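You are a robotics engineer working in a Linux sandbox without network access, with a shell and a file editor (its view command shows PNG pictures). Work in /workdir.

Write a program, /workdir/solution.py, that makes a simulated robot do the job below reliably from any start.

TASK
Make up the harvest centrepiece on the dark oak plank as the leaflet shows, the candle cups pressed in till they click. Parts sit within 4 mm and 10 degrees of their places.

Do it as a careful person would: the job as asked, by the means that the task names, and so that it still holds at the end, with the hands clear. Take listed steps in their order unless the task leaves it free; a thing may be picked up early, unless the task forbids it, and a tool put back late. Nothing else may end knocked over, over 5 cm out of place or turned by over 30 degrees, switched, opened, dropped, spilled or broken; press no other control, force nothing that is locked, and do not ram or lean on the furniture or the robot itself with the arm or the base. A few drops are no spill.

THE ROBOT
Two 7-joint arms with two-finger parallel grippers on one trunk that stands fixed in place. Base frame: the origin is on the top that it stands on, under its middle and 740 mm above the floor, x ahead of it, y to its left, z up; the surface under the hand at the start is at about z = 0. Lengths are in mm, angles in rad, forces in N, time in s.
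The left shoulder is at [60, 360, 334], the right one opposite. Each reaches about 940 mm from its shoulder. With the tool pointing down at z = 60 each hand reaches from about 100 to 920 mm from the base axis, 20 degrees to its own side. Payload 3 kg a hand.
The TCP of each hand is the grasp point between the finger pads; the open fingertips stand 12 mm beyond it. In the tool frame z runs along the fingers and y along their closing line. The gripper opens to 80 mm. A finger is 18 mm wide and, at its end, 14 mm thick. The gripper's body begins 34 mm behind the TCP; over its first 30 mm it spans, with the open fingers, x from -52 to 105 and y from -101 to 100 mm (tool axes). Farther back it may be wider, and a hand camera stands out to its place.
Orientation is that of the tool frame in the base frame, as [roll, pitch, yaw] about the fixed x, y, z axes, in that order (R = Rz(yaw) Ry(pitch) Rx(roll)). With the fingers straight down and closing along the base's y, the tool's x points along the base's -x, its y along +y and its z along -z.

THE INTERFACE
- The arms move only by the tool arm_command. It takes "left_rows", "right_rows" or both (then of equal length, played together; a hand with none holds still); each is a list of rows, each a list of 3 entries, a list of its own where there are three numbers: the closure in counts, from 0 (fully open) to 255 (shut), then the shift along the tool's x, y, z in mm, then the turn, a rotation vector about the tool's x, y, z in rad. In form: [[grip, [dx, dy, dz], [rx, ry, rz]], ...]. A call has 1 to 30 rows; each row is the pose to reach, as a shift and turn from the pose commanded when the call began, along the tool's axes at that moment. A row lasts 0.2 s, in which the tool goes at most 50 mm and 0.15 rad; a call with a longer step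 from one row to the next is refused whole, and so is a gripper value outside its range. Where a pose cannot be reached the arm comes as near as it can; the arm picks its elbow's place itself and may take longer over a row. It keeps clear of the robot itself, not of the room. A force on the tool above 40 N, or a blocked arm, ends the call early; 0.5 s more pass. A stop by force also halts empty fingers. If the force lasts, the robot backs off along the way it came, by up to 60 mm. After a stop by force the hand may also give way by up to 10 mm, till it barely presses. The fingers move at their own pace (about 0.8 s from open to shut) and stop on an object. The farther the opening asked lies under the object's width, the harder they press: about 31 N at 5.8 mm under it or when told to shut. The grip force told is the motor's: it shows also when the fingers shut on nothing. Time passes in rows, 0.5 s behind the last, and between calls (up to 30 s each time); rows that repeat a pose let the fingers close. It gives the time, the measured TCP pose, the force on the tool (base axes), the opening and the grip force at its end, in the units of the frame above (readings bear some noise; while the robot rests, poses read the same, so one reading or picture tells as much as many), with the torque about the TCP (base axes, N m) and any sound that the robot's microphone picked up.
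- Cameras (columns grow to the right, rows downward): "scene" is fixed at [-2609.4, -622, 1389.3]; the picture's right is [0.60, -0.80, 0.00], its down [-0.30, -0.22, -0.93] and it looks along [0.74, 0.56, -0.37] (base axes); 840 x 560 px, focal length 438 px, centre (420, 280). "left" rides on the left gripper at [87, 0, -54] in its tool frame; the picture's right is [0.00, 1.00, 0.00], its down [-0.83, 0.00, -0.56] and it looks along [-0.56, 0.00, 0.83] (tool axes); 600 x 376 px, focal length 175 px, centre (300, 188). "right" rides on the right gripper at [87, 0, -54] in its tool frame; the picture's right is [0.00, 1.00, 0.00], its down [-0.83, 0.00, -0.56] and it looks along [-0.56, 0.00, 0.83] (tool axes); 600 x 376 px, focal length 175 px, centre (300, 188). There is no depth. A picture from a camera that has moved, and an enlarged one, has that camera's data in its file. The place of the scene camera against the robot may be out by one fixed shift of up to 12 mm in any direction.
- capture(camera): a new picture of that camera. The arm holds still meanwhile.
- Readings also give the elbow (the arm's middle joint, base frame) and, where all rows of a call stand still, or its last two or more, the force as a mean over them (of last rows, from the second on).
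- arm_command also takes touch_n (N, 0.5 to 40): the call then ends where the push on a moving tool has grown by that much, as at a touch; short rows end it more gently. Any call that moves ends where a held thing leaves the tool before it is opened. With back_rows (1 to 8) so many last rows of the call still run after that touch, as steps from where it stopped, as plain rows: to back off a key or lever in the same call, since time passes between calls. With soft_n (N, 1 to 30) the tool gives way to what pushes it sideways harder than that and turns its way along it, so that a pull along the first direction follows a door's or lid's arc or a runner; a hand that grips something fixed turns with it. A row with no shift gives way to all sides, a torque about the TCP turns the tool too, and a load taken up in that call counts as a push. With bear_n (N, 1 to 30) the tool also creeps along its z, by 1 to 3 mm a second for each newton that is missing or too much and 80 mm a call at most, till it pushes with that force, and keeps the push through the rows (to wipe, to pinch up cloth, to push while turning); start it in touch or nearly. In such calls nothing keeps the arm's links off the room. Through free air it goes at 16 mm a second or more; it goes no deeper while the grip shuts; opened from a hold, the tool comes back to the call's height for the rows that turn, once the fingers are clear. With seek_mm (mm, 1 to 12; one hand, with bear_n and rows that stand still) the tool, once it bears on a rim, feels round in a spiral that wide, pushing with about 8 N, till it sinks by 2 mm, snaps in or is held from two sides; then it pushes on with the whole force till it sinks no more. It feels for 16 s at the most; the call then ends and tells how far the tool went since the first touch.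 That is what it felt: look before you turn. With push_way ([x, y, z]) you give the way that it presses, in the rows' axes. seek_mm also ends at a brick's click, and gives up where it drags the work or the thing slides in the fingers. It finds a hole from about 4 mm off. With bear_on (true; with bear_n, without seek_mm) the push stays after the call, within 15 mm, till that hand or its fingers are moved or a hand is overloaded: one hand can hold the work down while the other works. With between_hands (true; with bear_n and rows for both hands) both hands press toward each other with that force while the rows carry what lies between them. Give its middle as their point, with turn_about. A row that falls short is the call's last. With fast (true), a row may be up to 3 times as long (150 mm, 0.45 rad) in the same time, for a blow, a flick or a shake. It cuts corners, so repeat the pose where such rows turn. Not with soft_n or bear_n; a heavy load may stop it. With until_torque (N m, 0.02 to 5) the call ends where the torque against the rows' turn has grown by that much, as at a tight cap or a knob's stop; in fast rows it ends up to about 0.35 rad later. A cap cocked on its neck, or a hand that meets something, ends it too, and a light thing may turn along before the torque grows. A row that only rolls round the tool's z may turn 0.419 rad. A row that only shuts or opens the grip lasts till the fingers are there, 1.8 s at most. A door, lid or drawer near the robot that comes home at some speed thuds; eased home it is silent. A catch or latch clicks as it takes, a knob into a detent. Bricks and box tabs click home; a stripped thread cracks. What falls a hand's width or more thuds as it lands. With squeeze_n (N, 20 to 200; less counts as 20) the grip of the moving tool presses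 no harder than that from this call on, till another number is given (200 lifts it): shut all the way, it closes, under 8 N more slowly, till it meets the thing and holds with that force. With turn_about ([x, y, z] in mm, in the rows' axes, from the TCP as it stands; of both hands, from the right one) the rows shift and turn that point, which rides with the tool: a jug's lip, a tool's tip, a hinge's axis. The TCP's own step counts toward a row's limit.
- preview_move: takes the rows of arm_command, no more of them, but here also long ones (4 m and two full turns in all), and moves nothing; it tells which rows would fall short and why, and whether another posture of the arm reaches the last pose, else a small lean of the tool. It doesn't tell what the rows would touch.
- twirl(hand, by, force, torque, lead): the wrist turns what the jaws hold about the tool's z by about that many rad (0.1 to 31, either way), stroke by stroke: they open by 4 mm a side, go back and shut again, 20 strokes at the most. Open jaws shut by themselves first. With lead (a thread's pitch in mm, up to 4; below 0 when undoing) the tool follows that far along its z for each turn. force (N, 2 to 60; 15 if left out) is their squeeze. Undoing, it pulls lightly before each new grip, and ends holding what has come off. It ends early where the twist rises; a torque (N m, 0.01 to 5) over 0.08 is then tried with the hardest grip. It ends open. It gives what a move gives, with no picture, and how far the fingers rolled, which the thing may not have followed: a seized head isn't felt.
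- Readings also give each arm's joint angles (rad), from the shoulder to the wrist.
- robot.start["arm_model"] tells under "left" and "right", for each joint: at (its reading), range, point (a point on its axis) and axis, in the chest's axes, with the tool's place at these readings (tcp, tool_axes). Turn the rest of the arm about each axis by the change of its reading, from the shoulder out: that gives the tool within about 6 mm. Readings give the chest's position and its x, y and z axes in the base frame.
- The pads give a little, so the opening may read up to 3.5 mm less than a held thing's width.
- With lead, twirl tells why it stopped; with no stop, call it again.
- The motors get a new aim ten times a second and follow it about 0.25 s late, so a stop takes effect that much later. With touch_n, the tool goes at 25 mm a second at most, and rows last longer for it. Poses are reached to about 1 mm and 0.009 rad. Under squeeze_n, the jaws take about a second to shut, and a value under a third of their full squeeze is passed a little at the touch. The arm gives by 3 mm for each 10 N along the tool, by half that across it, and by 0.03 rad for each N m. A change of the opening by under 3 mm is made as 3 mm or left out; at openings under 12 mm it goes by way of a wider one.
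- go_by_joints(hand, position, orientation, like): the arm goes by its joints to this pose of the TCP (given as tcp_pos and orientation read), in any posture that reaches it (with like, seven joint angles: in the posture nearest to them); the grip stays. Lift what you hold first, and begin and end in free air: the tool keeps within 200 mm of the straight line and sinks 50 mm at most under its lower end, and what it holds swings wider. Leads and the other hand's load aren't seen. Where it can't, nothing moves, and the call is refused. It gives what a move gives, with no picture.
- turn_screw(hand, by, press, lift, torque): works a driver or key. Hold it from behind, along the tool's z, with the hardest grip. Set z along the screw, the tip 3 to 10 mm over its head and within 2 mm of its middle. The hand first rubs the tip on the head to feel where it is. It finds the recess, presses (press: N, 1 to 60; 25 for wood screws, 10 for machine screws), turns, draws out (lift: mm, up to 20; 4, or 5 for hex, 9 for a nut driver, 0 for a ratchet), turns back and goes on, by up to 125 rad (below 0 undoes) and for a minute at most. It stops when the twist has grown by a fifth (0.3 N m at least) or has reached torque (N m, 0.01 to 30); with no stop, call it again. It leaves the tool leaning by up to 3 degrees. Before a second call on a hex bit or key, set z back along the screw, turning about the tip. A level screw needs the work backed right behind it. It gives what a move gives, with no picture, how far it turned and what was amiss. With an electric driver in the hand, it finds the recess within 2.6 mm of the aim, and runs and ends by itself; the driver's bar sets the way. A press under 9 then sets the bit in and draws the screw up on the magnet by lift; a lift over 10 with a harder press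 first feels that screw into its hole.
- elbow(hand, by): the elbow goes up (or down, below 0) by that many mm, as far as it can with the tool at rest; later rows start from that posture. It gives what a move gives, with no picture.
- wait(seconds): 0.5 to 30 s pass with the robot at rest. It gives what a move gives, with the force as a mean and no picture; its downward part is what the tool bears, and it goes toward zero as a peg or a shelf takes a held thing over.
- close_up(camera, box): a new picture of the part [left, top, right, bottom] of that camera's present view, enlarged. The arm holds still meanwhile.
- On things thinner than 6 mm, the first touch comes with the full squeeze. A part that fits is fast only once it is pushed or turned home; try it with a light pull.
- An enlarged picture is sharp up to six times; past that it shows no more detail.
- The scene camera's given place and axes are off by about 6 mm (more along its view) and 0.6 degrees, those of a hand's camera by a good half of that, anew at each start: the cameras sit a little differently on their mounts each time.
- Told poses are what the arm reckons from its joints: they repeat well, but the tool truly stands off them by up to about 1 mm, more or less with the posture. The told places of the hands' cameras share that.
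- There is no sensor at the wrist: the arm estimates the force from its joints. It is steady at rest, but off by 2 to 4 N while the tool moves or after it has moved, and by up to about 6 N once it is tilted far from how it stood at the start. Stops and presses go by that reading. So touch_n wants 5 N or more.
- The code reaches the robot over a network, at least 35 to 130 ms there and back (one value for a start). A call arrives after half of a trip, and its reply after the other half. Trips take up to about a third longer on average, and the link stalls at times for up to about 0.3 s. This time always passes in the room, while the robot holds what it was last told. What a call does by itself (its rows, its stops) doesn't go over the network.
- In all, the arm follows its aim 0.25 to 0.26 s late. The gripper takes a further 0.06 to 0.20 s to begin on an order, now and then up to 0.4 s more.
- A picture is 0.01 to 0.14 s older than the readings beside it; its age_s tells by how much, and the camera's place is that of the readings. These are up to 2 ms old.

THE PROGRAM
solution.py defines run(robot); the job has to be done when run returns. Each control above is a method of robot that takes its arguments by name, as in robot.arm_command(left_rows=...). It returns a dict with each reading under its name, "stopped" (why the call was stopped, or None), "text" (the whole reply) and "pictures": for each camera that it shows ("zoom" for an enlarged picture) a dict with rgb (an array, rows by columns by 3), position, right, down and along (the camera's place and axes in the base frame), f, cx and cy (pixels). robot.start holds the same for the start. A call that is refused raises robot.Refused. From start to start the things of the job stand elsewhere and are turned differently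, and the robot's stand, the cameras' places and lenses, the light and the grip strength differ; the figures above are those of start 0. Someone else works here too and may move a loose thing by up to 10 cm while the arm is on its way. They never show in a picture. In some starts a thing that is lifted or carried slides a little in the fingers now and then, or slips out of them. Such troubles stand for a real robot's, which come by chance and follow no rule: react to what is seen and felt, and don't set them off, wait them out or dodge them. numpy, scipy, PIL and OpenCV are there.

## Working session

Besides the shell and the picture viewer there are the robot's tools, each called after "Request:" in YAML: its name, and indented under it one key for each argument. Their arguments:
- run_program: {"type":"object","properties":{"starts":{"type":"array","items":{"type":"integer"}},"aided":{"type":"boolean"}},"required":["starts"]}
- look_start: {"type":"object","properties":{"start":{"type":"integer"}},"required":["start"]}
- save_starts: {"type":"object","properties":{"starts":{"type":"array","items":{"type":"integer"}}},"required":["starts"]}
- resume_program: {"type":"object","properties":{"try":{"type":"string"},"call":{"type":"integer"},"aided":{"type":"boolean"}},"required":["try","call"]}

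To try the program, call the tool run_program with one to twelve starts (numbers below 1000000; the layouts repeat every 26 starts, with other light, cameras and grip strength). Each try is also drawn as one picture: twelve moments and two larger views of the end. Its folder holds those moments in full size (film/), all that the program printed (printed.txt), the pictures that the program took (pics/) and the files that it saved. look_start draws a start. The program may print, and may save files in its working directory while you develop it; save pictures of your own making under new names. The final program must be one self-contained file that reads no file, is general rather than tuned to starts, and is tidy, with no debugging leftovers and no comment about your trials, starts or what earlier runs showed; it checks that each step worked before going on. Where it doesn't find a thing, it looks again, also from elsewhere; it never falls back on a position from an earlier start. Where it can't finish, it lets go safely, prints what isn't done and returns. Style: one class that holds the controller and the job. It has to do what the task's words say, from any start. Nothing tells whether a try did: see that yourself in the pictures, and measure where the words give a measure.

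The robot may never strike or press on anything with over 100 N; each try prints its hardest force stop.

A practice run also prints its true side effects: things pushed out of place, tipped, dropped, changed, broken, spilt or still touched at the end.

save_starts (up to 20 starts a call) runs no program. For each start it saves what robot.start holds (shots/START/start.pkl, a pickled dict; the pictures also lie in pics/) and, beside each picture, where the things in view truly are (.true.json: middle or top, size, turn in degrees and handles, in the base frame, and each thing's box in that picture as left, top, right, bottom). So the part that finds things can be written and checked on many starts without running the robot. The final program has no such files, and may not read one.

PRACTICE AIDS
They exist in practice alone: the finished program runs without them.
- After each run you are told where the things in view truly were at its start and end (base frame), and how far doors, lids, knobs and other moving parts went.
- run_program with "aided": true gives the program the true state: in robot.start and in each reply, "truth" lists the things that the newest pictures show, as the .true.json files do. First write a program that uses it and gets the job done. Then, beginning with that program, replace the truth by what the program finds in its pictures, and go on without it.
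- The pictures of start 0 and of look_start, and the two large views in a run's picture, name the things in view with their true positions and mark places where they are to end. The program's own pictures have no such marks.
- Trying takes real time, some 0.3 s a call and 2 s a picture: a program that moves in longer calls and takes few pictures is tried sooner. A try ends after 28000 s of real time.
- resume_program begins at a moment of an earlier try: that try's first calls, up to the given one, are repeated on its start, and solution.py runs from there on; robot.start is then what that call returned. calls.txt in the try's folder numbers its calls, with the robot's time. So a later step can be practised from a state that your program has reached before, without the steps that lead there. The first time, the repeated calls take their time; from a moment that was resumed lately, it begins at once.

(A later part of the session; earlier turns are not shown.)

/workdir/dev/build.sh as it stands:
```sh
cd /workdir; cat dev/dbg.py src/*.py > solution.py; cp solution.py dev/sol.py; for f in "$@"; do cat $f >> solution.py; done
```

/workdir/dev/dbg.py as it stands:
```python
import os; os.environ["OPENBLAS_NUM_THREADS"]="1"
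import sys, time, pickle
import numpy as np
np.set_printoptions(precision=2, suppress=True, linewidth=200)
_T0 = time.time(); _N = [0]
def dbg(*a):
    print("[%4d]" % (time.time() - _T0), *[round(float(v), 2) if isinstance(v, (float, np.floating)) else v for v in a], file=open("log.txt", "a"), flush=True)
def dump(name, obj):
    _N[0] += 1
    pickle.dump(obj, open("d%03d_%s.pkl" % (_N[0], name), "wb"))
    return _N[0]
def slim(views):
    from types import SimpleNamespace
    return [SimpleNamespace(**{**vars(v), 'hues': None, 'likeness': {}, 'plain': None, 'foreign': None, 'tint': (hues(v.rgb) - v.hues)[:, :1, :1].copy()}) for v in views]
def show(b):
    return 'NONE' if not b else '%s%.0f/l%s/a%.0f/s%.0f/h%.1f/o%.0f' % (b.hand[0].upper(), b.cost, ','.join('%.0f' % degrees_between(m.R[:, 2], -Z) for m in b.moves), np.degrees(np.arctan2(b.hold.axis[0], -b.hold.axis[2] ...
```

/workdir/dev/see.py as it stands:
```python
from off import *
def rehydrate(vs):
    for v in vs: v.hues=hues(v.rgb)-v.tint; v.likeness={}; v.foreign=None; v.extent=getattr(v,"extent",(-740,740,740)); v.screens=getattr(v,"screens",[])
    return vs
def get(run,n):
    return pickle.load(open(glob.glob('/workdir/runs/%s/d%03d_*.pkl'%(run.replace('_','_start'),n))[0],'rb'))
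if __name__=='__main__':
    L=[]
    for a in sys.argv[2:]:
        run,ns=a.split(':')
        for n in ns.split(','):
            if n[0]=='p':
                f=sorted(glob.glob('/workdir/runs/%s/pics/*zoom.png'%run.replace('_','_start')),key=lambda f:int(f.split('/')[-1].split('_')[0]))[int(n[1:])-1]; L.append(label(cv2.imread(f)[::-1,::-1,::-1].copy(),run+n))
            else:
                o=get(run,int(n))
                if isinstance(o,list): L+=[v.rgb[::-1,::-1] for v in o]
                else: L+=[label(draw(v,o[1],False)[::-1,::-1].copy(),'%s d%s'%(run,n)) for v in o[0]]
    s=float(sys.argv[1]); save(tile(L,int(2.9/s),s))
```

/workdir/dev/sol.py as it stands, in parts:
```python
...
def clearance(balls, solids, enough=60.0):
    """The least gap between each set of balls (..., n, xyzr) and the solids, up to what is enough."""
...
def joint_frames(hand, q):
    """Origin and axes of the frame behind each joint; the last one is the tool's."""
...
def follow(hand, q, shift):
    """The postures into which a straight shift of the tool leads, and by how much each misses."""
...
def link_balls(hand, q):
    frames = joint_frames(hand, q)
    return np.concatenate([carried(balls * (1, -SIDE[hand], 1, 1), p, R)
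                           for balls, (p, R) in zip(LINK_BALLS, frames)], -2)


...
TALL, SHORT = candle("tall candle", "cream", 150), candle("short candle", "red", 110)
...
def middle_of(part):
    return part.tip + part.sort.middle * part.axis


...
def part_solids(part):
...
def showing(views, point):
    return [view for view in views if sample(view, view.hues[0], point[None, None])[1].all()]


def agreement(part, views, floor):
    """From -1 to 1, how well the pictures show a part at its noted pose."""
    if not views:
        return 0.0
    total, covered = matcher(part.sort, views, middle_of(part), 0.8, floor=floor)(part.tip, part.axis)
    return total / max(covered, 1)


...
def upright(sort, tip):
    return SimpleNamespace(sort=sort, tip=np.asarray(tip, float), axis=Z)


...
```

```bash
cd /workdir && sed -n 140,175p runs/089_start156/log.txt | cut -c1-260; echo; cat dev/t_when4.py; echo; sh dev/lg.sh 089_167 1255 2170 | grep -v "NO ROUTE" | cut -c1-200 | head -120
```

```text
[ 689] SETBACK the heather posy is not in the fingers
[ 689] ===== heather posy 3 t 726.9 cpu 65.87
[ 704] stock 16
[ 704] extent (np.float64(-730.0), np.float64(525.0), np.float64(780.0))
[ 705]   anchor [(59, [3, 5, 6, 7, 8]), (60, [3, 5, 6, 7]), (61, []), (62, []), (63, []), (64, [3, 5, 6, 7, 8]), (65, [3, 5, 6, 7, 8]), (66, [3]), (67, [3, 7, 8]), (68, [3, 7, 8])] [-0.22  0.28] -0.07 [-0.51 -0.17 -0.29 -0.81  0.33 -0.37  0.   -0.    0.    0. 
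[ 705]   spot short candle [301.15 265.16  63.  ] tilt 0.0 fit 0.8 0.8
[ 705]   spot short candle [282.73 192.45  63.  ] tilt 0.0 fit 0.82 0.82
[ 706]   spot heather posy [ 669.37 -281.84    9.62] tilt 80.45 fit 0.39 0.39
[ 709]   spot orange gourd [ 456.43 -190.58   34.54] tilt 1.24 fit 0.73 0.73
[ 711]   spot striped gourd [ 281.4  -610.39   37.93] tilt 5.31 fit 0.94 0.94
[ 713]   spot green gourd [ 227.77 -129.52   21.7 ] tilt 133.92 fit 0.55 0.55
[ 715]   spot white gourd [ 206.12 -530.2    36.55] tilt 4.94 fit 0.82 0.82
[ 716]   spot tall candle [319.56 337.86  83.  ] tilt 0.0 fit 0.63 0.63
[ 732] examine heather posy [ 670.99 -280.96    9.67] [1.62 0.88 0.05] tilt 81.8 fit 0.58 17
[ 737] direct 0.7 15 [0] R6/l34,48/a48/s0/h0.6/o60/w15
[ 742]   check 72 2.31 0.63
[ 747]   shift right [0. 0. 0.] stopped in row 1 (right hand): the force on the tool passed its limit at 40 N (the readings are from after the stop); the commanded pose is now the measured one None [2.41 0.28 2.25]
[ 748]   shift right [0. 0. 0.] stopped in row 3 (right hand): the held thing left the tool; the commanded pose is now the measured one None [ 1.53 -0.42  3.89]
[ 748]   shut 15.6 22.7 [ 0.38 -0.48  2.19] [ 1.53 -0.42  3.89]
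[ 750] over R2/l48/a48/s0/h0.6/o12/w15 [0.11 0.16 0.3  2.4  0.32 1.36 0.3 ]
[ 770]   anchor [(73, [3]), (74, [3])] [ 0.44 -0.01] 0.07 [ 0.07  0.06  0.03 -0.27 -0.05  0.44] max 0.13
[ 770] measured heather posy [ 3.16 -6.29  0.53] 7.31 fit 0.58 open 15.2 sep 87 18
[ 777]   aligned [ 0.09  0.23 -0.11] [ 0.   0.1 -0.6] True
[ 782]   push 2.22 [ 0.37 -0.14  2.06] [-0.1  0. ] False
[ 783]   push 1.13 [-0.18  0.78  4.47] [-0.1 -0.1] False
[ 792]   anchor [(75, [6, 7, 8]), (76, [6, 8])] [-0.23 -0.11] -0.12 [ 0.04  0.06 -0.53  0.07 -0.02 -0.36] max 0.29
[ 792] verify heather posy [0.61 0.63 3.52] 1.52 fit 0.5 19
[ 792] lean 1.64 1
[ 792] ===== tall candle 2 t 866.7 cpu 83.25
[ 801] examine tall candle [318.9  338.36  82.99] [-0.66  0.5  -0.01] tilt 0.66 fit 0.51 20
[ 806] direct 0 21 [0] L1/l32,32/a32/s0/h0.0/o18/w21
[ 811]   check 80 0.49 0.55
[ 815]   shut 20.8 23.8 [-0.12 -0.41  0.51] [0.17 2.58 1.61]
[ 818] over L1/l32/a32/s0/h0.0/o12/w21 [ 0.75 -0.06  0.27  2.58 -0.11  0.06 -2.99]
[ 837]   anchor [(81, []), (82, [6, 7])] [0.21 0.36] 0.1 [-0.    0.   -0.   -0.09 -0.16 -0.63] max 0.19
[ 840] measured tall candle [-0.53  0.15 -0.42] 0.21 fit 0.78 open 20.6 sep 70 21

from see import *
for sort,tip,a,b in ((SHORT,(339,-229,51.5),[1.525,-0.445,-0.684,2.953,2.243,-0.414,-2.175],[0.243,-0.29,-0.206,2.681,0.396,0.988,-2.304]),(TALL,(329,173,51.5),[0.934,0.798,0.534,1.41,-0.538,1.628,-3.239],[0.726,0.052,-0.089,1.7,-0.567,1.669,-1.916])):
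    c=upright(sort,tip); S=part_solids(c); top=c.tip+Z*sort.length
    for t in np.linspace(0,1,21)[:15]:
        q=np.array(a)*(1-t)+t*np.array(b)
        p,R=joint_frames("right",q)[-1]
        B=carried(PALM,p,R); gaps=clearance(B[:,None],S,200)
        F=carried(finger_balls(57),p,R)
        print("%.2f"%t,p.round(),"palm %.1f"%gaps.min(),"fingers %.1f / %.1f"%(clearance(F,S),clearance(F[::3],S)),"links %.0f"%clearance(link_balls("right",q),S),"top in tool",(R.T@(top-p)).round())

verify short candle [0.79 1.16 0.41] 0.44 fit 0.9 31
1255 ===== white gourd 5 t 1329.0 cpu 181.22
examine white gourd [163.02 -247.71 18.83] [-0.13 -0.18 -1.09] tilt 139.02 fit 0.86 32
direct 0 46 [0] NONE
stopover L32/l14,12/a-152/s0/h0.1/o18/w46
direct 0 46 [20, -20, 38, -38] NONE
stopover L32/l13,13/a-160/s20/h1.0/o18/w46
SHORT left [2.72 -0.77 -25.05] [-1.92 0.47 16.75] own 437.69 other 46.25 56.23 plinth 45.06 mast 60.0 joint 0.85
check 131 0.25 0.85
SHORT left [2.37 -0.63 -22.02] [-2.37 0.63 21.92] own 437.69 other 46.28 56.23 plinth 45.13 mast 60.0 joint 0.85
SHORT left [2.37 -0.63 -21.92] [-2.37 0.63 21.92] own 437.69 other 46.28 56.23 plinth 45.13 mast 60.0 joint 0.85
SHORT left [2.37 -0.63 -21.92] [-2.37 0.63 21.92] own 437.69 other 46.28 56.23 plinth 45.13 mast 60.0 joint 0.85
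SHORT left [2.37 -0.63 -21.92] [-2.37 0.63 21.92] own 437.69 other 46.28 56.23 plinth 45.13 mast 60.0 joint 0.85
SHORT left [2.37 -0.63 -21.92] [-2.37 0.63 21.92] own 437.69 other 46.28 56.23 plinth 45.13 mast 60.0 joint 0.85
SHORT left [2.37 -0.63 -21.92] [-2.37 0.63 21.92] own 437.69 other 46.28 56.23 plinth 45.13 mast 60.0 joint 0.85
shut 63.5 0.1 [-8.38 2.39 76.56] [0.2 -1.2 -0.2]
1384 SETBACK the fingers didn't get round the white gourd
1384 ===== white gourd 5 t 1394.8 cpu 215.14
1401 stock 33
extent (np.float64(-480.0), np.float64(775.0), np.float64(780.0))
examine white gourd [163.09 -247.85 19.27] [0.22 -0.6 -0.35] tilt 139.36 fit 0.86 34
direct 0 46 [0] NONE
stopover L33/l21,20/a-160/s0/h0.6/o18/w46
direct 0 46 [20, -20, 38, -38] NONE
stopover L32/l7,6/a-152/s20/h1.0/o18/w46
SHORT left [2.11 -1.66 -24.8] [-0.81 0.56 17.2] own 435.44 other 45.74 53.89 plinth 45.3 mast 60.0 joint 0.97
check 145 0.78 0.78
SHORT left [2.55 -3.3 -55.25] [-0.55 0.5 16.35] own 423.63 other 46.59 60.61 plinth 45.1 mast 60.0 joint -0.01
shut 42.3 14.4 [-0.15 0.2 0.25] [-0.92 -1.06 0.84]
laid [533.58 490.05 46.94] 140.34 [-1.1 -0.9 1.9]
1546 ===== white gourd 5 t 1529.4 cpu 261.51
examine white gourd [556.92 489.33 19.03] [0.52 -0.78 -0.38] tilt 139.54 fit 0.85 35
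direct 0 46 [0] NONE
stopover L17/l36,50/a104/s0/h0.1/o18/w46
direct 0 46 [20, -20, 38, -38] NONE
stopover L18/l37,50/a104/s20/h1.0/o18/w46
check 149 0.81 0.08
1582 SETBACK the white gourd is not where it was
1582 ===== white gourd 5 t 1564.5 cpu 273.04
1602 stock 36
extent (np.float64(-480.0), np.float64(775.0), np.float64(780.0))
examine white gourd [557.05 489.82 19.18] [0.68 -0.1 -3.71] tilt 139.31 fit 0.78 37
direct 0 46 [0] NONE
stopover L20/l28,59/a112/s0/h0.6/o18/w46
direct 0 46 [20, -20, 38, -38] NONE
stopover L18/l37,50/a104/s20/h1.0/o18/w46
check 163 0.63 0.13
shut 42.6 13.4 [-0.26 -0.3 0.33] [-1.45 -1.19 -0.75]
laid [569.57 636.6 0.47] 53.8 [-0.8 -1. 1.6]
1687 ===== white gourd 5 t 1678.5 cpu 299.85
examine white gourd [575.35 607.63 21.52] [5.94 -0.11 -0.06] tilt 54.26 fit 0.75 38
direct 0 46 [0] L10/l46,8/a-8/s0/h0.6/o18/w46
check 167 0.56 0.79
shut 43.5 14.5 [-0.18 0.12 -0.27] [0.3 -0.6 -0.14]
over L8/l8/a-8/s0/h0.6/o12/w46 
measured white gourd [0.25 -0.28 -0.49] 1.03 fit 0.26 open 43.8 sep 71 39
 push 2.2/1 1.2/1
verify white gourd [0.5 -0.7 0.4] 0.76 fit 0.66 40
1779 ===== orange gourd 6 t 1785.9 cpu 308.11
examine orange gourd [426.31 28.1 34.5] [0.83 -0.4 0.93] tilt 1.26 fit 0.89 41
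direct 0 46.6 [0] R4/l24,24/a-24/s0/h0.6/o18/w47
check 175 0.59 0.82
shut 44.1 13.4 [0.13 0.33 0.21] [0. 0.09 0.26]
over R4/l24/a-24/s0/h0.6/o12/w47 
measured orange gourd [-0.24 0.97 0.9] 1.15 fit 0.55 open 44.1 sep 63 42
 push 2.3/1 1.5/0 -0.1/1
verify orange gourd [0.27 0. -1.11] 1.23 fit 0.89 43
1926 ===== green gourd 7 t 1921.2 cpu 347.19
examine green gourd [498.87 -362.97 22.75] [1.56 -1.23 -0.11] tilt 144.18 fit 0.8 44
direct 0 44 [0] NONE
stopover R9/l56,33/a-88/s0/h0.0/o18/w44
check 183 0.62 0.78
shut 43.5 13.5 [0.73 -0.03 -0.25] [-0.16 -0.53 1.9]
shift right [-0. -0. -11.5] TOUCH None [0.2 -3.2 2.7]
laid [556.63 -185.07 1.63] 56.52 [0.2 -3.2 2.7]
1971 ===== green gourd 7 t 1981.0 cpu 351.66
examine green gourd [521.99 -184.95 23.3] [0.39 0.05 -1.5] tilt 57.74 fit 0.75 45
direct 0 44 [0] R4/l2,56/a56/s0/h0.0/o18/w44
check 187 0.6 0.74
shut 43.5 11.0 [-0.09 0.35 0.2] [1.2 -1.33 0.92]
over R4/l56/a56/s0/h0.0/o12/w44 
measured green gourd [-0.72 -0.37 -0.05] 0.85 fit 0.1 open 43.5 sep 54 46
 push 2.6/1 1.6/1 0.5/0
verify green gourd [0.68 0.23 -0.33] 1.06 fit 0.68 47
2048 ===== striped gourd 8 t 2082.1 cpu 356.76
examine striped gourd [445.11 -65.69 37.32] [0.35 -0.12 -0.57] tilt 0.79 fit 0.83 48
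direct 0 46 [0] R3/l9,8/a-8/s0/h0.1/o18/w46
check 195 0.27 0.77
shut 42.9 15.2 [-0.21 0.09 0.21] [0.15 -0.85 1.22]
over R2/l8/a-8/s0/h0.1/o12/w46 
measured striped gourd [2.16 0.23 -1.14] 3.21 fit 0.46 open 42.6 sep 67 49
 push 2.8/-0 1.4/-0 0.4/-1
anchor NONE [198, 199]
verify striped gourd [0.57 0.67 -0.94] 0.64 fit 0.52 50
final white gourd 0.5
final orange gourd 0.54
final green gourd 0.27
anchor NONE [202, 203]
verify green gourd [0.33 -0.32 0.11] 0.39 fit 0.69 51
final striped gourd 0.74
final heather posy 0.08
anchor NONE [204, 205]
verify heather posy [0.67 0.3 0.3] 0.67 fit 0.52 52
final heather posy -0.02
anchor NONE [206, 207]
verify heather posy [-0.78 0.72 0.14] 0.66 fit 0.52 53
final tall candle 0.1
anchor NONE [208, 209]
verify tall candle [-3.92 -8.25 -0.98] 6.44 fit 0.62 54
2166 SETBACK the tall candle doesn't sit at its place
2166 ===== tall candle 2 t 2237.2 cpu 364.71
```

```bash
cd /workdir && cat dev/t_when.py dev/t_when2.py dev/t_when3.py; cat dev/mkprobe.sh dev/probe.py; cat runs/087_start134/solution.py | tail -30; cat runs/087_start134/printed.txt | head -20; cat dev/see.py
```

```text
from see import *
for run,lo,hi,sort,hole,last in (("081_130",23,38,SHORT,4,38),("081_134",18,43,TALL,2,43)):
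    lean=get(run,last)[1]; ok=get(run,lo)[1]
    lean.sort=ok.sort=sort
    print(run, middle_of(ok), middle_of(lean), lean.axis)
    for n in range(lo,hi+1):
        f=glob.glob('/workdir/runs/%s/d%03d_*.pkl'%(run.replace('_','_start'),n))[0]
        o=get(run,n); vs=rehydrate(o if isinstance(o,list) else o[0])
        top=ok.tip+ok.axis*sort.length*.85
        print(n,f[-11:-4],[(v.n,round(float(agreement(ok,[v],71)),2),round(float(agreement(lean,[v],71)),2)) for v in showing(vs,top)])
from see import *
L=[]
for run,lo,ns,sort in (("081_130",23,(32,33,35),SHORT),("081_134",18,(37,39,40),TALL)):
    ok=get(run,lo)[1]; ok.sort=sort
    for n in ns:
        for v in rehydrate(get(run,n)[0]):
            L.append(label(draw(v,ok,False)[::-1,::-1].copy(),'%s d%s p%d'%(run,n,v.n)))
save(tile(L,4,.62))
from see import *
for run,lo,sort,q,hd,g,ver in (("081_130",23,SHORT,[1.57,-0.39,-0.72,2.93,2.2,-0.36,-2.12],35,GOURDS[3],36),("081_134",18,TALL,[0.89,0.73,0.53,1.54,-0.53,1.57,-3.24],36,GOURDS[2],37),("081_134",18,TALL,[0.66,0.79,0.84,1.62,-0.76,1.59,-3.3],36,GOURDS[2],37)):
    ok=get(run,lo)[1]; ok.sort=sort; S=part_solids(ok)
    p,R=joint_frames("right",np.array(q))[-1]
    print(run,p,R.T, "gourd",middle_of(get(run,ver)[1]))
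    top=ok.tip+ok.axis*sort.length
    for name,d in [("down%d"%k,-Z*(85-k)) for k in (85,60,44,30,15,0)]+[("back%d"%k,-85*Z-k*R[:,2]) for k in (10,20,30,45)]+[("up%d"%k,-85*Z-45*R[:,2]+k*Z) for k in (20,50)]:
        B=carried(PALM,p+d,R); gaps=clearance(B[:,None],S)
        F=carried(finger_balls(58),p+d,R)
        qq,_=follow("right",np.array([q]),d)
        print(name,"palm %.1f"%gaps.min(),PALM[gaps.argmin()],"fingers %.1f"%clearance(F,S),"links %.1f"%clearance(link_balls("right",qq[0]),S),"top in tool",R.T@(top-p-d), "jr %.2f"%joint_room(qq).min())
# mkprobe.sh HAND  (body on stdin)
sed "s/^H=\"right\"/H=\"$1\"/" /workdir/dev/probe.py > /workdir/solution.py
cat >> /workdir/solution.py <<'PY'
    def T(name="green"):
        r=robot.close_up(camera=H,box=[180,190,420,340]); t=r.get("truth"); t=t["things"] if isinstance(t,dict) else t
        print([(x["centre"],x["yaw"],x["tilt"],x["size"]) for x in t if name in x["name"]])
PY
cat >> /workdir/solution.py
import numpy as np
from scipy.spatial.transform import Rotation
H="right"
class P:
    def __init__(s,robot): s.r=robot; s.s=robot.start; s.g=int(round(255*(1-62/80)))
    def shift(s,by,step=20,rest=0,**o):
        by=np.array(by,float); R=Rotation.from_euler("xyz",s.s[H+"_orientation"]).as_matrix()
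        n=int(np.clip(np.ceil(np.linalg.norm(by)/step),1,30-rest))
        rows=[[s.g,(R.T@by*k).tolist(),[0,0,0]] for k in np.minimum(1,np.arange(1,n+rest+1)/n)]
        s.s=s.r.arm_command(**{H+"_rows":rows},**o); t=s.s
        print(s.g,by,t[H+"_tcp_pos"],"open",t[H+"_opening"],"grip",t[H+"_grip_force"],t.get(H+"_mean force",t[H+"_ft_force"]),t["stopped"],t.get("heard"))
    def jaws(s,o,**k):
        s.g=int(round(255*(1-o/80))); s.shift((0,0,0),rest=2,**k)
def run(robot):
    p=P(robot)
def run(robot):
    t=robot.capture(camera="scene").get("truth"); t=t["things"] if isinstance(t,dict) else t
    print([(x["name"][0],x["centre"],x["tilt"]) for x in t if x["name"] in("tall candle","short candle")])
    for h in ("left","right"):
        t=robot.capture(camera=h).get("truth"); t=t["things"] if isinstance(t,dict) else t
        print(h,robot.start[h+"_tcp_pos"],robot.start[h+"_joint angles"],robot.start[h+"_opening"],[(x["name"][0],x["centre"],x["tilt"]) for x in t if x["name"] in("tall candle","short candle")])
[('s', [239.0, 79.0, 106.0], 1), ('t', [329.0, 174.0, 127.0], 0), ('s', [420.0, 266.0, 107.0], 0)]
left [425.8, 613.4, 470.7] [0.7, -0.658, -0.932, 2.005, -0.567, 1.674, -0.635] 32.6 [('s', [239.0, 79.0, 106.0], 1), ('t', [329.0, 174.0, 127.0], 0), ('s', [420.0, 266.0, 107.0], 0)]
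right [550.1, -139.5, 468.0] [0.726, 0.052, -0.089, 1.7, -0.567, 1.669, -1.916] 55.5 [('s', [239.0, 79.0, 106.0], 1), ('t', [329.0, 173.0, 127.0], 0), ('s', [420.0, 266.0, 107.0], 0)]
from off import *
def rehydrate(vs):
    for v in vs: v.hues=hues(v.rgb)-v.tint; v.likeness={}; v.foreign=None; v.extent=getattr(v,"extent",(-740,740,740)); v.screens=getattr(v,"screens",[])
    return vs
def get(run,n):
    return pickle.load(open(glob.glob('/workdir/runs/%s/d%03d_*.pkl'%(run.replace('_','_start'),n))[0],'rb'))
if __name__=='__main__':
    L=[]
    for a in sys.argv[2:]:
        run,ns=a.split(':')
        for n in ns.split(','):
            if n[0]=='p':
                f=sorted(glob.glob('/workdir/runs/%s/pics/*zoom.png'%run.replace('_','_start')),key=lambda f:int(f.split('/')[-1].split('_')[0]))[int(n[1:])-1]; L.append(label(cv2.imread(f)[::-1,::-1,::-1].copy(),run+n))
            else:
                o=get(run,int(n))
                if isinstance(o,list): L+=[v.rgb[::-1,::-1] for v in o]
                else: L+=[label(draw(v,o[1],False)[::-1,::-1].copy(),'%s d%s'%(run,n)) for v in o[0]]
    s=float(sys.argv[1]); save(tile(L,int(2.9/s),s))
```

```bash
cd /workdir && ls runs/089_start167/pics | wc -l; ls runs/089_start167/pics | tail -5; ls runs/089_start167/*.pkl | tail -40; ls runs/089_start167/film
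```

```text
486
991_zoom.png
995_zoom.json
995_zoom.png
998_zoom.json
998_zoom.png
runs/089_start167/d024_hold.pkl
runs/089_start167/d025_verify.pkl
runs/089_start167/d026_examine.pkl
runs/089_start167/d027_hold.pkl
runs/089_start167/d028_verify.pkl
runs/089_start167/d029_examine.pkl
runs/089_start167/d030_hold.pkl
runs/089_start167/d031_verify.pkl
runs/089_start167/d032_examine.pkl
runs/089_start167/d033_survey.pkl
runs/089_start167/d034_examine.pkl
runs/089_start167/d035_examine.pkl
runs/089_start167/d036_survey.pkl
runs/089_start167/d037_examine.pkl
runs/089_start167/d038_examine.pkl
runs/089_start167/d039_hold.pkl
runs/089_start167/d040_verify.pkl
runs/089_start167/d041_examine.pkl
runs/089_start167/d042_hold.pkl
runs/089_start167/d043_verify.pkl
runs/089_start167/d044_examine.pkl
runs/089_start167/d045_examine.pkl
runs/089_start167/d046_hold.pkl
runs/089_start167/d047_verify.pkl
runs/089_start167/d048_examine.pkl
runs/089_start167/d049_hold.pkl
runs/089_start167/d050_verify.pkl
runs/089_start167/d051_verify.pkl
runs/089_start167/d052_verify.pkl
runs/089_start167/d053_verify.pkl
runs/089_start167/d054_verify.pkl
runs/089_start167/d055_survey.pkl
runs/089_start167/d056_examine.pkl
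runs/089_start167/d057_hold.pkl
runs/089_start167/d058_verify.pkl
runs/089_start167/d059_verify.pkl
runs/089_start167/d060_verify.pkl
runs/089_start167/d061_verify.pkl
runs/089_start167/d062_verify.pkl
runs/089_start167/d063_verify.pkl
00_0s.png
01_50s.png
02_134s.png
03_214s.png
04_354s.png
05_545s.png
06_850s.png
07_1105s.png
08_1382s.png
09_1647s.png
10_2030s.png
11_2428s.png
```

```bash
cd /workdir/dev && cat > t_when5.py <<'E'
from see import *
for run,lo,hi,sort,hole,last in (("089_167",25,54,TALL,2,54),):
    lean=get(run,last)[1]; ok=get(run,lo)[1]
    lean.sort=ok.sort=sort
    print(run, middle_of(ok), middle_of(lean), lean.axis)
    for n in range(lo,hi+1):
        f=glob.glob('/workdir/runs/%s/d%03d_*.pkl'%(run.replace('_','_start'),n))[0]
        o=get(run,n); vs=rehydrate(o if isinstance(o,list) else o[0])
        top=ok.tip+ok.axis*sort.length*.7
        print(n,f[-11:-4],[(v.n,round(float(agreement(ok,[v],71)),2),round(float(agreement(lean,[v],71)),2)) for v in showing(vs,top)])
E
python3 t_when5.py
```

```text
089_167 [326.74 162.62 125.52] [322.06 154.82 125.02] [-0.05 -0.1   0.99]
25 _verify [(108, 0.54, 0.34), (109, 0.68, 0.3)]
26 examine []
27 27_hold []
28 _verify [(117, 0.62, 0.62), (118, 0.11, 0.13)]
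29 examine []
30 30_hold []
31 _verify [(126, 0.62, 0.42)]
32 examine []
33 _survey [(132, 0.83, 0.35), (133, 0.87, 0.23), (137, 0.81, 0.74)]
34 examine []
35 examine []
36 _survey [(150, 0.12, 0.84), (151, 0.63, 0.88), (155, 0.51, 0.79)]
37 examine []
38 examine []
39 39_hold []
40 _verify []
41 examine []
42 42_hold [(176, 0.09, 0.24)]
43 _verify []
44 examine []
45 examine []
46 46_hold [(188, 0.06, 0.17)]
47 _verify []
48 examine []
49 49_hold []
50 _verify []
51 _verify []
52 _verify [(204, 0.07, 0.18), (205, 0.04, 0.3)]
53 _verify [(206, 0.27, 0.58), (207, 0.13, 0.14)]
54 _verify [(208, 0.56, 0.66), (209, 0.11, 0.56)]
```

```bash
cd /workdir && awk '$2>1390 && $2<1570' runs/089_start167/calls.txt | awk '{printf "%s %s %s; ", $1,$2,substr($4,1,3)}'; echo; grep -n "" runs/089_start167/log.txt | sed -n '/\[1401\]/,/\[1546\]/p' | cut -c1-250
```

```text
740 1390.4 arm; 741 1391.1 arm; 742 1391.9 arm; 743 1392.6 arm; 744 1394.0 arm; 745 1394.8 arm; 746 1397.4 go_; 747 1397.4 clo; 748 1399.8 go_; 749 1399.8 clo; 750 1401.4 go_; 751 1401.4 clo; 752 1403.8 go_; 753 1403.8 clo; 754 1405.6 go_; 755 1405.6 clo; 756 1407.8 go_; 757 1410.2 go_; 758 1410.2 clo; 759 1412.0 go_; 760 1412.0 clo; 761 1413.2 go_; 762 1413.3 clo; 763 1414.8 go_; 764 1414.9 clo; 765 1416.3 go_; 766 1416.4 clo; 767 1432.9 go_; 768 1435.5 go_; 769 1438.0 go_; 770 1439.1 wai; 771 1439.1 clo; 772 1441.6 go_; 773 1442.7 wai; 774 1442.7 clo; 775 1444.8 go_; 776 1445.8 wai; 777 1445.9 clo; 778 1448.5 go_; 779 1450.6 go_; 780 1453.1 go_; 781 1484.2 arm; 782 1486.0 go_; 783 1487.9 go_; 784 1489.1 arm; 785 1490.1 wai; 786 1490.2 clo; 787 1493.7 arm; 788 1494.7 arm; 789 1499.3 arm; 790 1502.0 arm; 791 1504.2 arm; 792 1506.0 arm; 793 1507.5 arm; 794 1510.1 go_; 795 1512.5 go_; 796 1515.0 go_; 797 1516.2 go_; 798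 1520.5 arm; 799 1525.1 arm; 800 1526.5 arm; 801 1528.3 arm; 802 1529.4 arm; 803 1531.1 go_; 804 1532.2 wai; 805 1532.2 clo; 806 1536.5 go_; 807 1537.6 wai; 808 1537.7 clo; 809 1540.0 go_; 810 1541.1 go_; 811 1542.2 wai; 812 1542.2 clo; 813 1546.6 go_; 814 1557.0 arm; 815 1559.8 go_; 816 1562.1 go_; 817 1563.5 arm; 818 1564.5 wai; 819 1564.6 clo; 820 1566.9 go_; 
254:[1401] stock 33
255:[1401] extent (np.float64(-480.0), np.float64(775.0), np.float64(780.0))
256:[1405]   anchor [(132, [5, 6, 7, 8]), (133, [5, 6, 8]), (134, []), (135, [5, 7]), (136, [5, 6]), (137, [5, 6, 7, 8]), (138, [6, 7, 8]), (139, []), (140, []), (141, [])] [-0.09 -0.16] 0.01 [ 0.08 -0.4  -0.3  -0.28 -0.33  0.26  0.   -0.   -0.   -0.
257:[1410]   spot orange gourd [425.54  27.97  34.16] tilt 7.98 fit 0.74 0.74
258:[1417]   spot striped gourd [444.97 -65.76  37.86] tilt 2.63 fit 0.85 0.85
259:[1423]   spot green gourd [ 498.7  -363.14   22.26] tilt 144.45 fit 0.54 0.54
260:[1430]   spot white gourd [ 162.88 -247.25   19.62] tilt 142.41 fit 0.69 0.69
261:[1447] examine white gourd [ 163.09 -247.85   19.27] [ 0.22 -0.6  -0.35] tilt 139.36 fit 0.86 34
262:[1453] direct 0 46 [0] NONE
263:[1465] stopover L33/l21,20/a-160/s0/h0.6/o18/w46
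264:[1466] direct 0 46 [20, -20, 38, -38] NONE
265:[1495] stopover L32/l7,6/a-152/s20/h1.0/o18/w46
266:[1511] SHORT left [  2.11  -1.66 -24.8 ] [-0.81  0.56 17.2 ] own 435.44 other 45.74 53.89 plinth 45.3 mast 60.0 joint 0.97
267:[1512]   check 145 0.78 0.78
268:[1519] SHORT left [  2.55  -3.3  -55.25] [-0.55  0.5  16.35] own 423.63 other 46.59 60.61 plinth 45.1 mast 60.0 joint -0.01
269:[1523]   shut 42.3 14.4 [-0.15  0.2   0.25] [-0.92 -1.06  0.84]
270:[1544] laid [533.58 490.05  46.94] 140.34 [-1.1 -0.9  1.9]
271:[1546] ===== white gourd 5 t 1529.4 cpu 261.51
```

```bash
cd /workdir && cat src/10_geometry.py
```

```text
"""Make up the harvest centrepiece on the oak plank: candle cups, heather posies, candles and gourds, in that order.

The hands' cameras survey the bench and are calibrated on the plank's holes. Each part is then looked at closely,
picked up (and laid down again, if it needs another grip), measured in the fingers by the other hand's camera,
lowered into its hole by feel and checked there. After any setback the bench is surveyed anew.
"""

import itertools
from collections import Counter
from types import SimpleNamespace

import cv2
import numpy as np
from scipy.optimize import least_squares
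from scipy.spatial.transform import Rotation
from scipy.stats import siegelslopes

# ---------------------------------------------------------------- geometry (mm, rad)

X, Y, Z = np.eye(3)
DOWN = np.diag([-1.0, 1.0, -1.0])
norm = np.linalg.norm


def unit(v):
    return v / norm(v, axis=-1, keepdims=True)


def rot(axis, angle):
    """Rotation matrices about the x, y or z axis (0, 1, 2)."""
    angle = np.asarray(angle, float)
    i, j = (axis + 1) % 3, (axis + 2) % 3
    R = np.zeros(angle.shape + (3, 3))
    R[..., axis, axis] = 1
    R[..., i, i] = R[..., j, j] = np.cos(angle)
    R[..., j, i] = np.sin(angle)
    R[..., i, j] = -np.sin(angle)
    return R


def turn(vector):
    return Rotation.from_rotvec(vector).as_matrix()


def frame_along(axis):
    """Some right-handed frame whose z is the given axis."""
    side = unit(np.cross(X if abs(axis[2]) > 0.95 else Z, axis))
    return np.column_stack([np.cross(side, axis), side, axis])


def degrees_between(a, b):
    return np.degrees(np.arccos(np.clip(np.sum(unit(a) * unit(b), axis=-1), -1, 1)))


def roll_pitch_yaw(R):
    yaw = np.arctan2(R[1, 0], R[0, 0])
    rest = rot(2, -yaw) @ R
    return np.array([np.arctan2(-rest[1, 2], rest[1, 1]), np.arctan2(-rest[2, 0], rest[0, 0]), yaw]).tolist()


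def tool_axes(yaw, pitch=0.0):
    """The tool pointing down, then leant away from its camera and yawed (degrees)."""
    return rot(2, np.radians(yaw)) @ rot(1, -np.radians(pitch)) @ DOWN


def solid(centre, half, axes=np.eye(3), rounding=0.0):
    """A box (three half sizes) or a cylinder (radius, half height) with rounded edges."""
    return SimpleNamespace(centre=np.asarray(centre, float), axes=axes, rounding=rounding,
                           half=np.asarray(half, float) - rounding)


def distance_to(body, points):
    local = np.abs((points - body.centre) @ body.axes)
    if len(body.half) == 2:
        local = np.stack([np.hypot(local[..., 0], local[..., 1]), local[..., 2]], -1)
    over = np.moveaxis(local - body.half, -1, 0).copy()
    outside = np.sqrt((np.maximum(over, 0) ** 2).sum(0))
    return outside + np.minimum(over.max(0), 0) - body.rounding


def clearance(balls, solids, enough=60.0):
    """The least gap between each set of balls (..., n, xyzr) and the solids, up to what is enough."""
    sets = balls.reshape(-1, *balls.shape[-2:])
    gap = np.full(len(sets), float(enough))
    middles = sets[:, :, :3].mean(1)
    reach = (norm(sets[:, :, :3] - middles[:, None], axis=2) + sets[:, :, 3]).max(1)
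    for body in solids:
        near = distance_to(body, middles) - reach < gap
        if near.any():
            close = sets[near]
            gap[near] = np.minimum(gap[near], (distance_to(body, close[..., :3]) - close[..., 3]).min(1))
    return gap.reshape(balls.shape[:-2])


def gap_between(a, b):
    """The least gap between two sets of balls."""
    pa, pb = a[..., :3], np.swapaxes(b[..., :3], -1, -2)
    square = (pa ** 2).sum(-1, keepdims=True) + (pb ** 2).sum(-2, keepdims=True) - 2 * pa @ pb
    return (np.sqrt(np.abs(square)) - a[..., 3:] - b[..., None, :, 3]).min((-1, -2))


def carried(balls, p, R):
    """Balls given in a frame (or in many), in the base frame."""
    centres = balls[:, :3] @ np.swapaxes(R, -1, -2) + np.asarray(p)[..., None, :]
    return np.concatenate([centres, np.broadcast_to(balls[:, 3:], centres.shape[:-1] + (1,))], -1)


# ---------------------------------------------------------------- the robot's build

HANDS = ("left", "right")
OTHER = {"left": "right", "right": "left"}
SIDE = {"left": 1, "right": -1}
LIMITS = np.array([[-2.862, 2.862], [-1.727, 1.727], [-2.862, 2.862], [0.105, 3.036],
                   [-2.862, 2.862], [-0.575, 3.124], [-3.647, 2.076]])
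UPPER_ARM = np.array([82.5, 0, 316])
FOREARM = np.array([-82.5, 0, 384])
WRIST = np.array([-88.0, 0, 207])
REST = np.array([0.75, -0.7, -0.95, 2.0, -0.6, 1.7, -0.6])  # the hand up and aside, the shoulder edge-on to the work

# Balls that cover the links of the right arm, each in its joint's frame; the left is its mirror image.
LINK_BALLS = [np.array(balls, float) for balls in (
    [(0, 0, -290, 68), (0, 0, -220, 60), (0, 0, -150, 62), (0, -35, -75, 64), (0, -60, 0, 68), (0, 60, 0, 68)],
    [(0, 35, 75, 64), (0, 0, 140, 60), (0, 0, 195, 58)],
    [(0, 0, 245, 60), (45, 35, 285, 60), (82.5, 55, 316, 60)],
    [(0, -55, 0, 60), (-45, -35, 35, 60), (-82.5, 0, 85, 60)],
    [(0, 0, -255, 58), (0, 15, -205, 60), (0, 65, -150, 44), (0, 80, -100, 42), (0, 80, -50, 46), (0, 72, 0, 58)],
    [(0, -10, 0, 54), (-45, 0, 0, 52), (-88, 0, -42, 50), (-88, 0, 0, 50), (-88, 0, 40, 48)])]
BENCH = solid((0, 0, -500), (3000, 3000, 500))
MAST = [solid((30, 0, 30), (52, 32)), solid((0, 0, 85), (85, 28, 18)),
        solid((-50, 0, 500), (35, 20, 450), rot(1, -0.14)), solid((-120, 0, 920), (80, 80, 90))]
PLINTHS = [body for y in (-360, 360) for body in (solid((60, y, 30), (72, 30)), solid((60, y, 120), (60, 120)),
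                                                  solid((-15, y, 10), (85, 98, 10)), solid((0, y, 50), (70, 76, 50)))]
KEEP_OUT = [solid((60, y, 0), (104, 165), rounding=25) for y in (-360, 360)]  # the robot lets no hand in there


def shoulder(hand):
    return np.array([60.0, 360.0 * SIDE[hand], 334.0])


def mirror(hand):
    return np.array([-SIDE[hand], 1] * 3 + [-SIDE[hand]])


def joint_frames(hand, q):
    """Origin and axes of the frame behind each joint; the last one is the tool's."""
    q = np.asarray(q) * mirror(hand)
    p, R, frames = shoulder(hand), np.eye(3), []
    for i in range(7):
        p = p + R @ {3: UPPER_ARM, 4: FOREARM, 6: WRIST}.get(i, np.zeros(3))
        R = R @ rot(1 if i % 2 else 2, q[..., i])
        frames.append((p, R))
    return frames


def solutions(hand, p, R, count):
    """Joint angles (..., n, 7) for tool poses, over a range of angles of the last joint; nan where there are none."""
    q7 = np.linspace(LIMITS[6, 0] + 0.1, LIMITS[6, 1] - 0.1, count) * mirror(hand)[6]
    R6 = R[..., None, :, :] @ rot(2, -q7)
    reach = p[..., None, :] - R6 @ WRIST - shoulder(hand)
    a, b = norm(UPPER_ARM), norm(FOREARM)
    found = []
    with np.errstate(invalid="ignore", divide="ignore"):
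        q4 = (np.radians(degrees_between(UPPER_ARM, FOREARM))
              + np.arccos(((reach ** 2).sum(-1) - a * a - b * b) / (2 * a * b)))
        v = rot(1, -q4) @ UPPER_ARM + FOREARM
        w = np.einsum("...ji,...j->...i", R6, reach)
        twist = np.arcsin(-w[..., 1] / v[..., 0])
        for q5 in (twist, np.pi - twist):
            q6 = np.arctan2(np.cos(q5) * v[..., 0], v[..., 2]) - np.arctan2(w[..., 0], w[..., 2])
            S = R6 @ rot(1, -q6) @ rot(2, -q5) @ rot(1, -q4)
            for k in (1, -1):
                q1, q3 = np.arctan2(k * S[..., 1, 2], k * S[..., 0, 2]), np.arctan2(k * S[..., 2, 1], -k * S[..., 2, 0])
                found.append(np.stack([q1, k * np.arccos(S[..., 2, 2]), q3, q4, q5, q6, q7 + 0 * q6], -1))
        middle = LIMITS.mean(1)
        q = (np.concatenate(found, -2) * mirror(hand) - middle + np.pi) % (2 * np.pi) - np.pi + middle
        return np.where(joint_room(q).min(-1, keepdims=True) > 0.06, q, np.nan)


def postures(hand, p, R):
    q = solutions(hand, p, R, 90)
    return q[~np.isnan(q[:, 0])]


def joint_room(q):
    return np.minimum(q - LIMITS[:, 0], LIMITS[:, 1] - q)


def follow(hand, q, shift):
    """The postures into which a straight shift of the tool leads, and by how much each misses."""
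    start, R = joint_frames(hand, q)[-1]
    steps = int(norm(shift) / 30) + 1
    for k in range(1, steps + 3):
        frames = joint_frames(hand, q)
        p, now = frames[-1]
        axes = [F[..., 1 if i % 2 else 2] * mirror(hand)[i] for i, (_, F) in enumerate(frames)]
        J = np.stack([np.concatenate([np.cross(a, p - o) / 300, a], -1) for a, (o, _) in zip(axes, frames)], -1)
        miss = start + shift * min(1, k / steps) - p
        error = np.concatenate([miss / 300, np.cross(now, R, axis=-2).sum(-1) / 2], -1)
        Jt = np.swapaxes(J, -1, -2)
        q = q + (Jt @ np.linalg.solve(J @ Jt + 1e-3 * np.eye(6), error[..., None]))[..., 0]
    return q, norm(miss, axis=-1)


def strain(q):
    return 6 * (np.maximum(0.45 - joint_room(q), 0) ** 2).sum(-1)


def awkwardness(q):
    """Low for postures with the elbow high, the arm unwound and the joints far from their ends."""
    elbow = UPPER_ARM[2] * np.cos(q[..., 1]) - UPPER_ARM[0] * np.sin(q[..., 1]) * np.cos(q[..., 2])
    wound = np.abs(q[..., 0:6:2])
    return (strain(q) + (norm(UPPER_ARM) - elbow) / 250 + wound ** 2 @ (0.12, 0.24, 0.12)
            + 3 * (np.maximum(wound - (1.7, 1.2, 1.9), 0) ** 2).sum(-1)
            + 4 * np.maximum(1.0 - q[..., 3], 0) + 10 * np.maximum(-0.8 - q[..., 1], 0)
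            + 4 * np.maximum(-q[..., 1], 0) * np.maximum(wound[..., 1] - 1, 0))


def least_awkwardness(hand, p, R):
    """For many tool poses, the awkwardness of the easiest posture; infinite where none is found."""
    return np.nan_to_num(awkwardness(solutions(hand, p, R, 24)), nan=np.inf).min(-1)


def finger_balls(opening):
    balls = [(x, y, z, 3) for x in (-6, 0, 6) for y in (3, 11) for z in (9, 3, -3)]
    balls += [(x, y, z, 4) for x in (-6.5, 6.5) for z, outer in ((-10, 14), (-17, 18), (-24, 22), (-31, 22))
              for y in (6, outer)]
    one = np.array(balls, float) + (0, opening / 2, 0, 0)
    return np.vstack([one, one * (1, -1, 1, 1)])


def palm_balls():
    """The gripper's body, the box on its back, the camera on its stalk and the last link."""
    balls = [(x, y, -42, 8) for x in (-9, 9) for y in np.linspace(-93, 93, 17)]
    balls += [(0, y, z, r) for z, r in ((-62, 22), (-84, 25), (-106, 24)) for y in np.linspace(-82, 82, 9)]
    balls += [(-46, y, z, 6) for y in (-10, 0, 10) for z in (-50, -60, -70, -80)]
    balls += [(x, y, z, 6) for x, z in ((80, -62), (90, -55), (100, -72), (90, -79)) for y in (-10, 10)]
    balls += [(-32, 0, -58, 15), (90, 0, -67, 16), (70, 0, -78, 9), (55, 0, -84, 9), (40, 0, -90, 9),
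              (0, 0, -95, 34), (0, 0, -135, 50), (0, 62, -132, 30), (0, -62, -132, 30)]
    return np.array(balls, float)


PALM = palm_balls()


def link_balls(hand, q):
    frames = joint_frames(hand, q)
    return np.concatenate([carried(balls * (1, -SIDE[hand], 1, 1), p, R)
                           for balls, (p, R) in zip(LINK_BALLS, frames)], -2)
```

```bash
cd /workdir && cp runs/087_start134/solution.py solution.py && cat solution.py | wc -l
```

```text
6
```

Request:
resume_program:
  try: "089_start167"
  call: 787
  aided: true

```text
start 167: the program ran to its end; ended at 1494 s after 3 calls; force stops 0; side effects: none; picture: runs/090_start167/film.png
truly, at the start (base frame, mm): oak plank middle [266.0, 161.0, 23.0], turned -83.0 degrees; short candle middle [403.0, 523.0, 63.0], turned -94.0 degrees; tall candle middle [408.0, 598.0, 83.0], turned -94.0 degrees; short candle middle [398.0, 449.0, 63.0], turned -94.0 degrees; white gourd middle [163.0, -245.0, 23.0], turned 171.0 degrees; orange gourd middle [426.0, 27.0, 28.0], turned 87.0 degrees; green gourd middle [496.0, -361.0, 28.0], turned -174.0 degrees; striped gourd middle [445.0, -66.0, 31.0], turned 40.0 degrees; heather posy middle [480.0, -216.0, 14.0], turned -24.0 degrees; heather posy middle [107.0, -199.0, 14.0], turned 82.0 degrees; candle cup middle [408.0, 243.0, 21.0], turned 13.0 degrees; candle cup middle [454.0, 356.0, 21.0], turned -92.0 degrees; centrepiece leaflet middle [621.0, 148.0, 133.0], turned -90.0 degrees; candle block middle [368.0, 526.0, 17.0], turned -94.0 degrees; gourd block middle [315.0, -178.0, 17.0], turned -88.0 degrees
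truly, at the end (base frame, mm): oak plank middle [298.0, 162.0, 23.0], turned -89.0 degrees; short candle middle [330.0, 33.0, 107.0], turned -60.0 degrees; tall candle middle [326.0, 162.0, 127.0], turned -22.0 degrees; short candle middle [324.0, 293.0, 106.0], turned -27.0 degrees; white gourd middle [163.0, -245.0, 23.0], turned 171.0 degrees; orange gourd middle [426.0, 27.0, 28.0], turned 87.0 degrees; green gourd middle [496.0, -361.0, 28.0], turned -174.0 degrees; striped gourd middle [445.0, -66.0, 31.0], turned 40.0 degrees; heather posy middle [325.0, 228.0, 81.0], turned -86.0 degrees; heather posy middle [327.0, 98.0, 81.0], turned 136.0 degrees; candle cup middle [329.0, 33.0, 51.0], turned -98.0 degrees; candle cup middle [324.0, 293.0, 50.0], turned -90.0 degrees; candle cup middle [326.0, 163.0, 51.0], turned -111.0 degrees; gourd block middle [315.0, -178.0, 17.0], turned -88.0 degrees
[('s', [330.0, 33.0, 107.0], 0), ('t', [326.0, 162.0, 127.0], 0), ('s', [324.0, 293.0, 106.0], 0)]
left [160.6, -244.4, 77.6] [0.22, 1.473, 1.388, 1.943, -1.595, 1.258, -0.229] 63.5 [('t', [326.0, 162.0, 127.0], 0), ('s', [324.0, 293.0, 106.0], 0)]
right [425.2, -613.6, 470.5] [0.702, -0.66, -0.934, 2.004, -0.564, 1.676, -0.628] 27.0 [('s', [330.0, 33.0, 107.0], 0), ('t', [326.0, 162.0, 127.0], 0), ('s', [324.0, 293.0, 106.0], 0)]
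```

Request:
resume_program:
  try: "089_start167"
  call: 793
  aided: true

```text
start 167: the program ran to its end; ended at 1508 s after 3 calls; force stops 0; side effects: cp white is still touched; picture: runs/091_start167/film.png
truly, at the start (base frame, mm): oak plank middle [266.0, 161.0, 23.0], turned -83.0 degrees; short candle middle [403.0, 523.0, 63.0], turned -94.0 degrees; tall candle middle [408.0, 598.0, 83.0], turned -94.0 degrees; short candle middle [398.0, 449.0, 63.0], turned -94.0 degrees; white gourd middle [163.0, -245.0, 23.0], turned 171.0 degrees; orange gourd middle [426.0, 27.0, 28.0], turned 87.0 degrees; green gourd middle [496.0, -361.0, 28.0], turned -174.0 degrees; striped gourd middle [445.0, -66.0, 31.0], turned 40.0 degrees; heather posy middle [480.0, -216.0, 14.0], turned -24.0 degrees; heather posy middle [107.0, -199.0, 14.0], turned 82.0 degrees; candle cup middle [408.0, 243.0, 21.0], turned 13.0 degrees; candle cup middle [454.0, 356.0, 21.0], turned -92.0 degrees; centrepiece leaflet middle [621.0, 148.0, 133.0], turned -90.0 degrees; candle block middle [368.0, 526.0, 17.0], turned -94.0 degrees; gourd block middle [315.0, -178.0, 17.0], turned -88.0 degrees
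truly, at the end (base frame, mm): oak plank middle [298.0, 162.0, 23.0], turned -89.0 degrees; short candle middle [330.0, 33.0, 107.0], turned -60.0 degrees; tall candle middle [322.0, 154.0, 128.0], turned -22.0 degrees; short candle middle [324.0, 293.0, 106.0], turned -27.0 degrees; white gourd middle [163.0, -244.0, 113.0], turned 171.0 degrees; orange gourd middle [426.0, 27.0, 28.0], turned 87.0 degrees; green gourd middle [496.0, -361.0, 28.0], turned -174.0 degrees; striped gourd middle [445.0, -66.0, 31.0], turned 40.0 degrees; heather posy middle [325.0, 228.0, 81.0], turned -86.0 degrees; heather posy middle [327.0, 98.0, 81.0], turned 136.0 degrees; candle cup middle [329.0, 33.0, 51.0], turned -98.0 degrees; candle cup middle [324.0, 293.0, 50.0], turned -90.0 degrees; candle cup middle [326.0, 162.0, 51.0], turned -111.0 degrees; gourd block middle [315.0, -178.0, 17.0], turned -88.0 degrees
[('s', [330.0, 33.0, 107.0], 0), ('t', [322.0, 154.0, 128.0], 8), ('s', [324.0, 293.0, 106.0], 0)]
left [163.1, -247.0, 112.4] [0.216, 1.395, 1.421, 1.944, -1.51, 1.262, -0.243] 42.3 [('s', [330.0, 33.0, 107.0], 0), ('t', [322.0, 154.0, 128.0], 8), ('s', [324.0, 293.0, 106.0], 0)]
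right [425.2, -613.6, 470.5] [0.702, -0.66, -0.934, 2.004, -0.564, 1.676, -0.628] 27.0 [('s', [330.0, 33.0, 107.0], 0), ('t', [322.0, 154.0, 128.0], 8), ('s', [324.0, 293.0, 106.0], 0)]
```

```bash
cd /workdir && sh dev/build.sh && cd dev && cat > t_when6.py <<'E'
from see import *
c=upright(TALL,(326,162,51.5)); S=part_solids(c); top=c.tip+Z*TALL.length
q0=np.array([[0.22, 1.473, 1.388, 1.943, -1.595, 1.258, -0.229]])
for d in (35,20,0,-20,-40,-55):
    q,miss=follow("left",q0,Z*d)
    B=link_balls("left",q[0]); g=clearance(B[:,None],S,200)
    print(d,q[0],joint_frames("left",q[0])[3][0],"gap %.1f"%g.min(),g.argmin(),B[g.argmin()],top)
q=np.array([0.216, 1.395, 1.421, 1.944, -1.51, 1.262, -0.243]); B=link_balls("left",q); print(clearance(B,S,200))
E
python3 t_when6.py
```

```text
35 [ 0.21  1.44  1.45  1.96 -1.54  1.3  -0.23] [351.18 215.41 365.16] gap 64.4 12 [359.56 220.64 311.06  60.  ] [326.  162.  200.5]
20 [ 0.21  1.45  1.42  1.95 -1.57  1.28 -0.23] [351.08 213.97 358.71] gap 58.7 12 [359.01 220.65 304.7   60.  ] [326.  162.  200.5]
0 [ 0.22  1.47  1.39  1.94 -1.59  1.26 -0.23] [350.64 211.88 349.93] gap 50.9 12 [357.97 220.48 296.1   60.  ] [326.  162.  200.5]
-20 [ 0.23  1.49  1.36  1.93 -1.62  1.23 -0.23] [349.82 209.61 341.03] gap 43.0 12 [356.57 220.12 287.47  60.  ] [326.  162.  200.5]
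-40 [ 0.24  1.51  1.32  1.92 -1.65  1.21 -0.23] [348.63 207.19 331.93] gap 34.3 13 [371.68 162.31 288.01  60.  ] [326.  162.  200.5]
-55 [ 0.25  1.53  1.3   1.9  -1.67  1.19 -0.22] [347.48 205.28 325.01] gap 26.3 13 [370.47 161.65 279.82  60.  ] [326.  162.  200.5]
75.14742928262629
```

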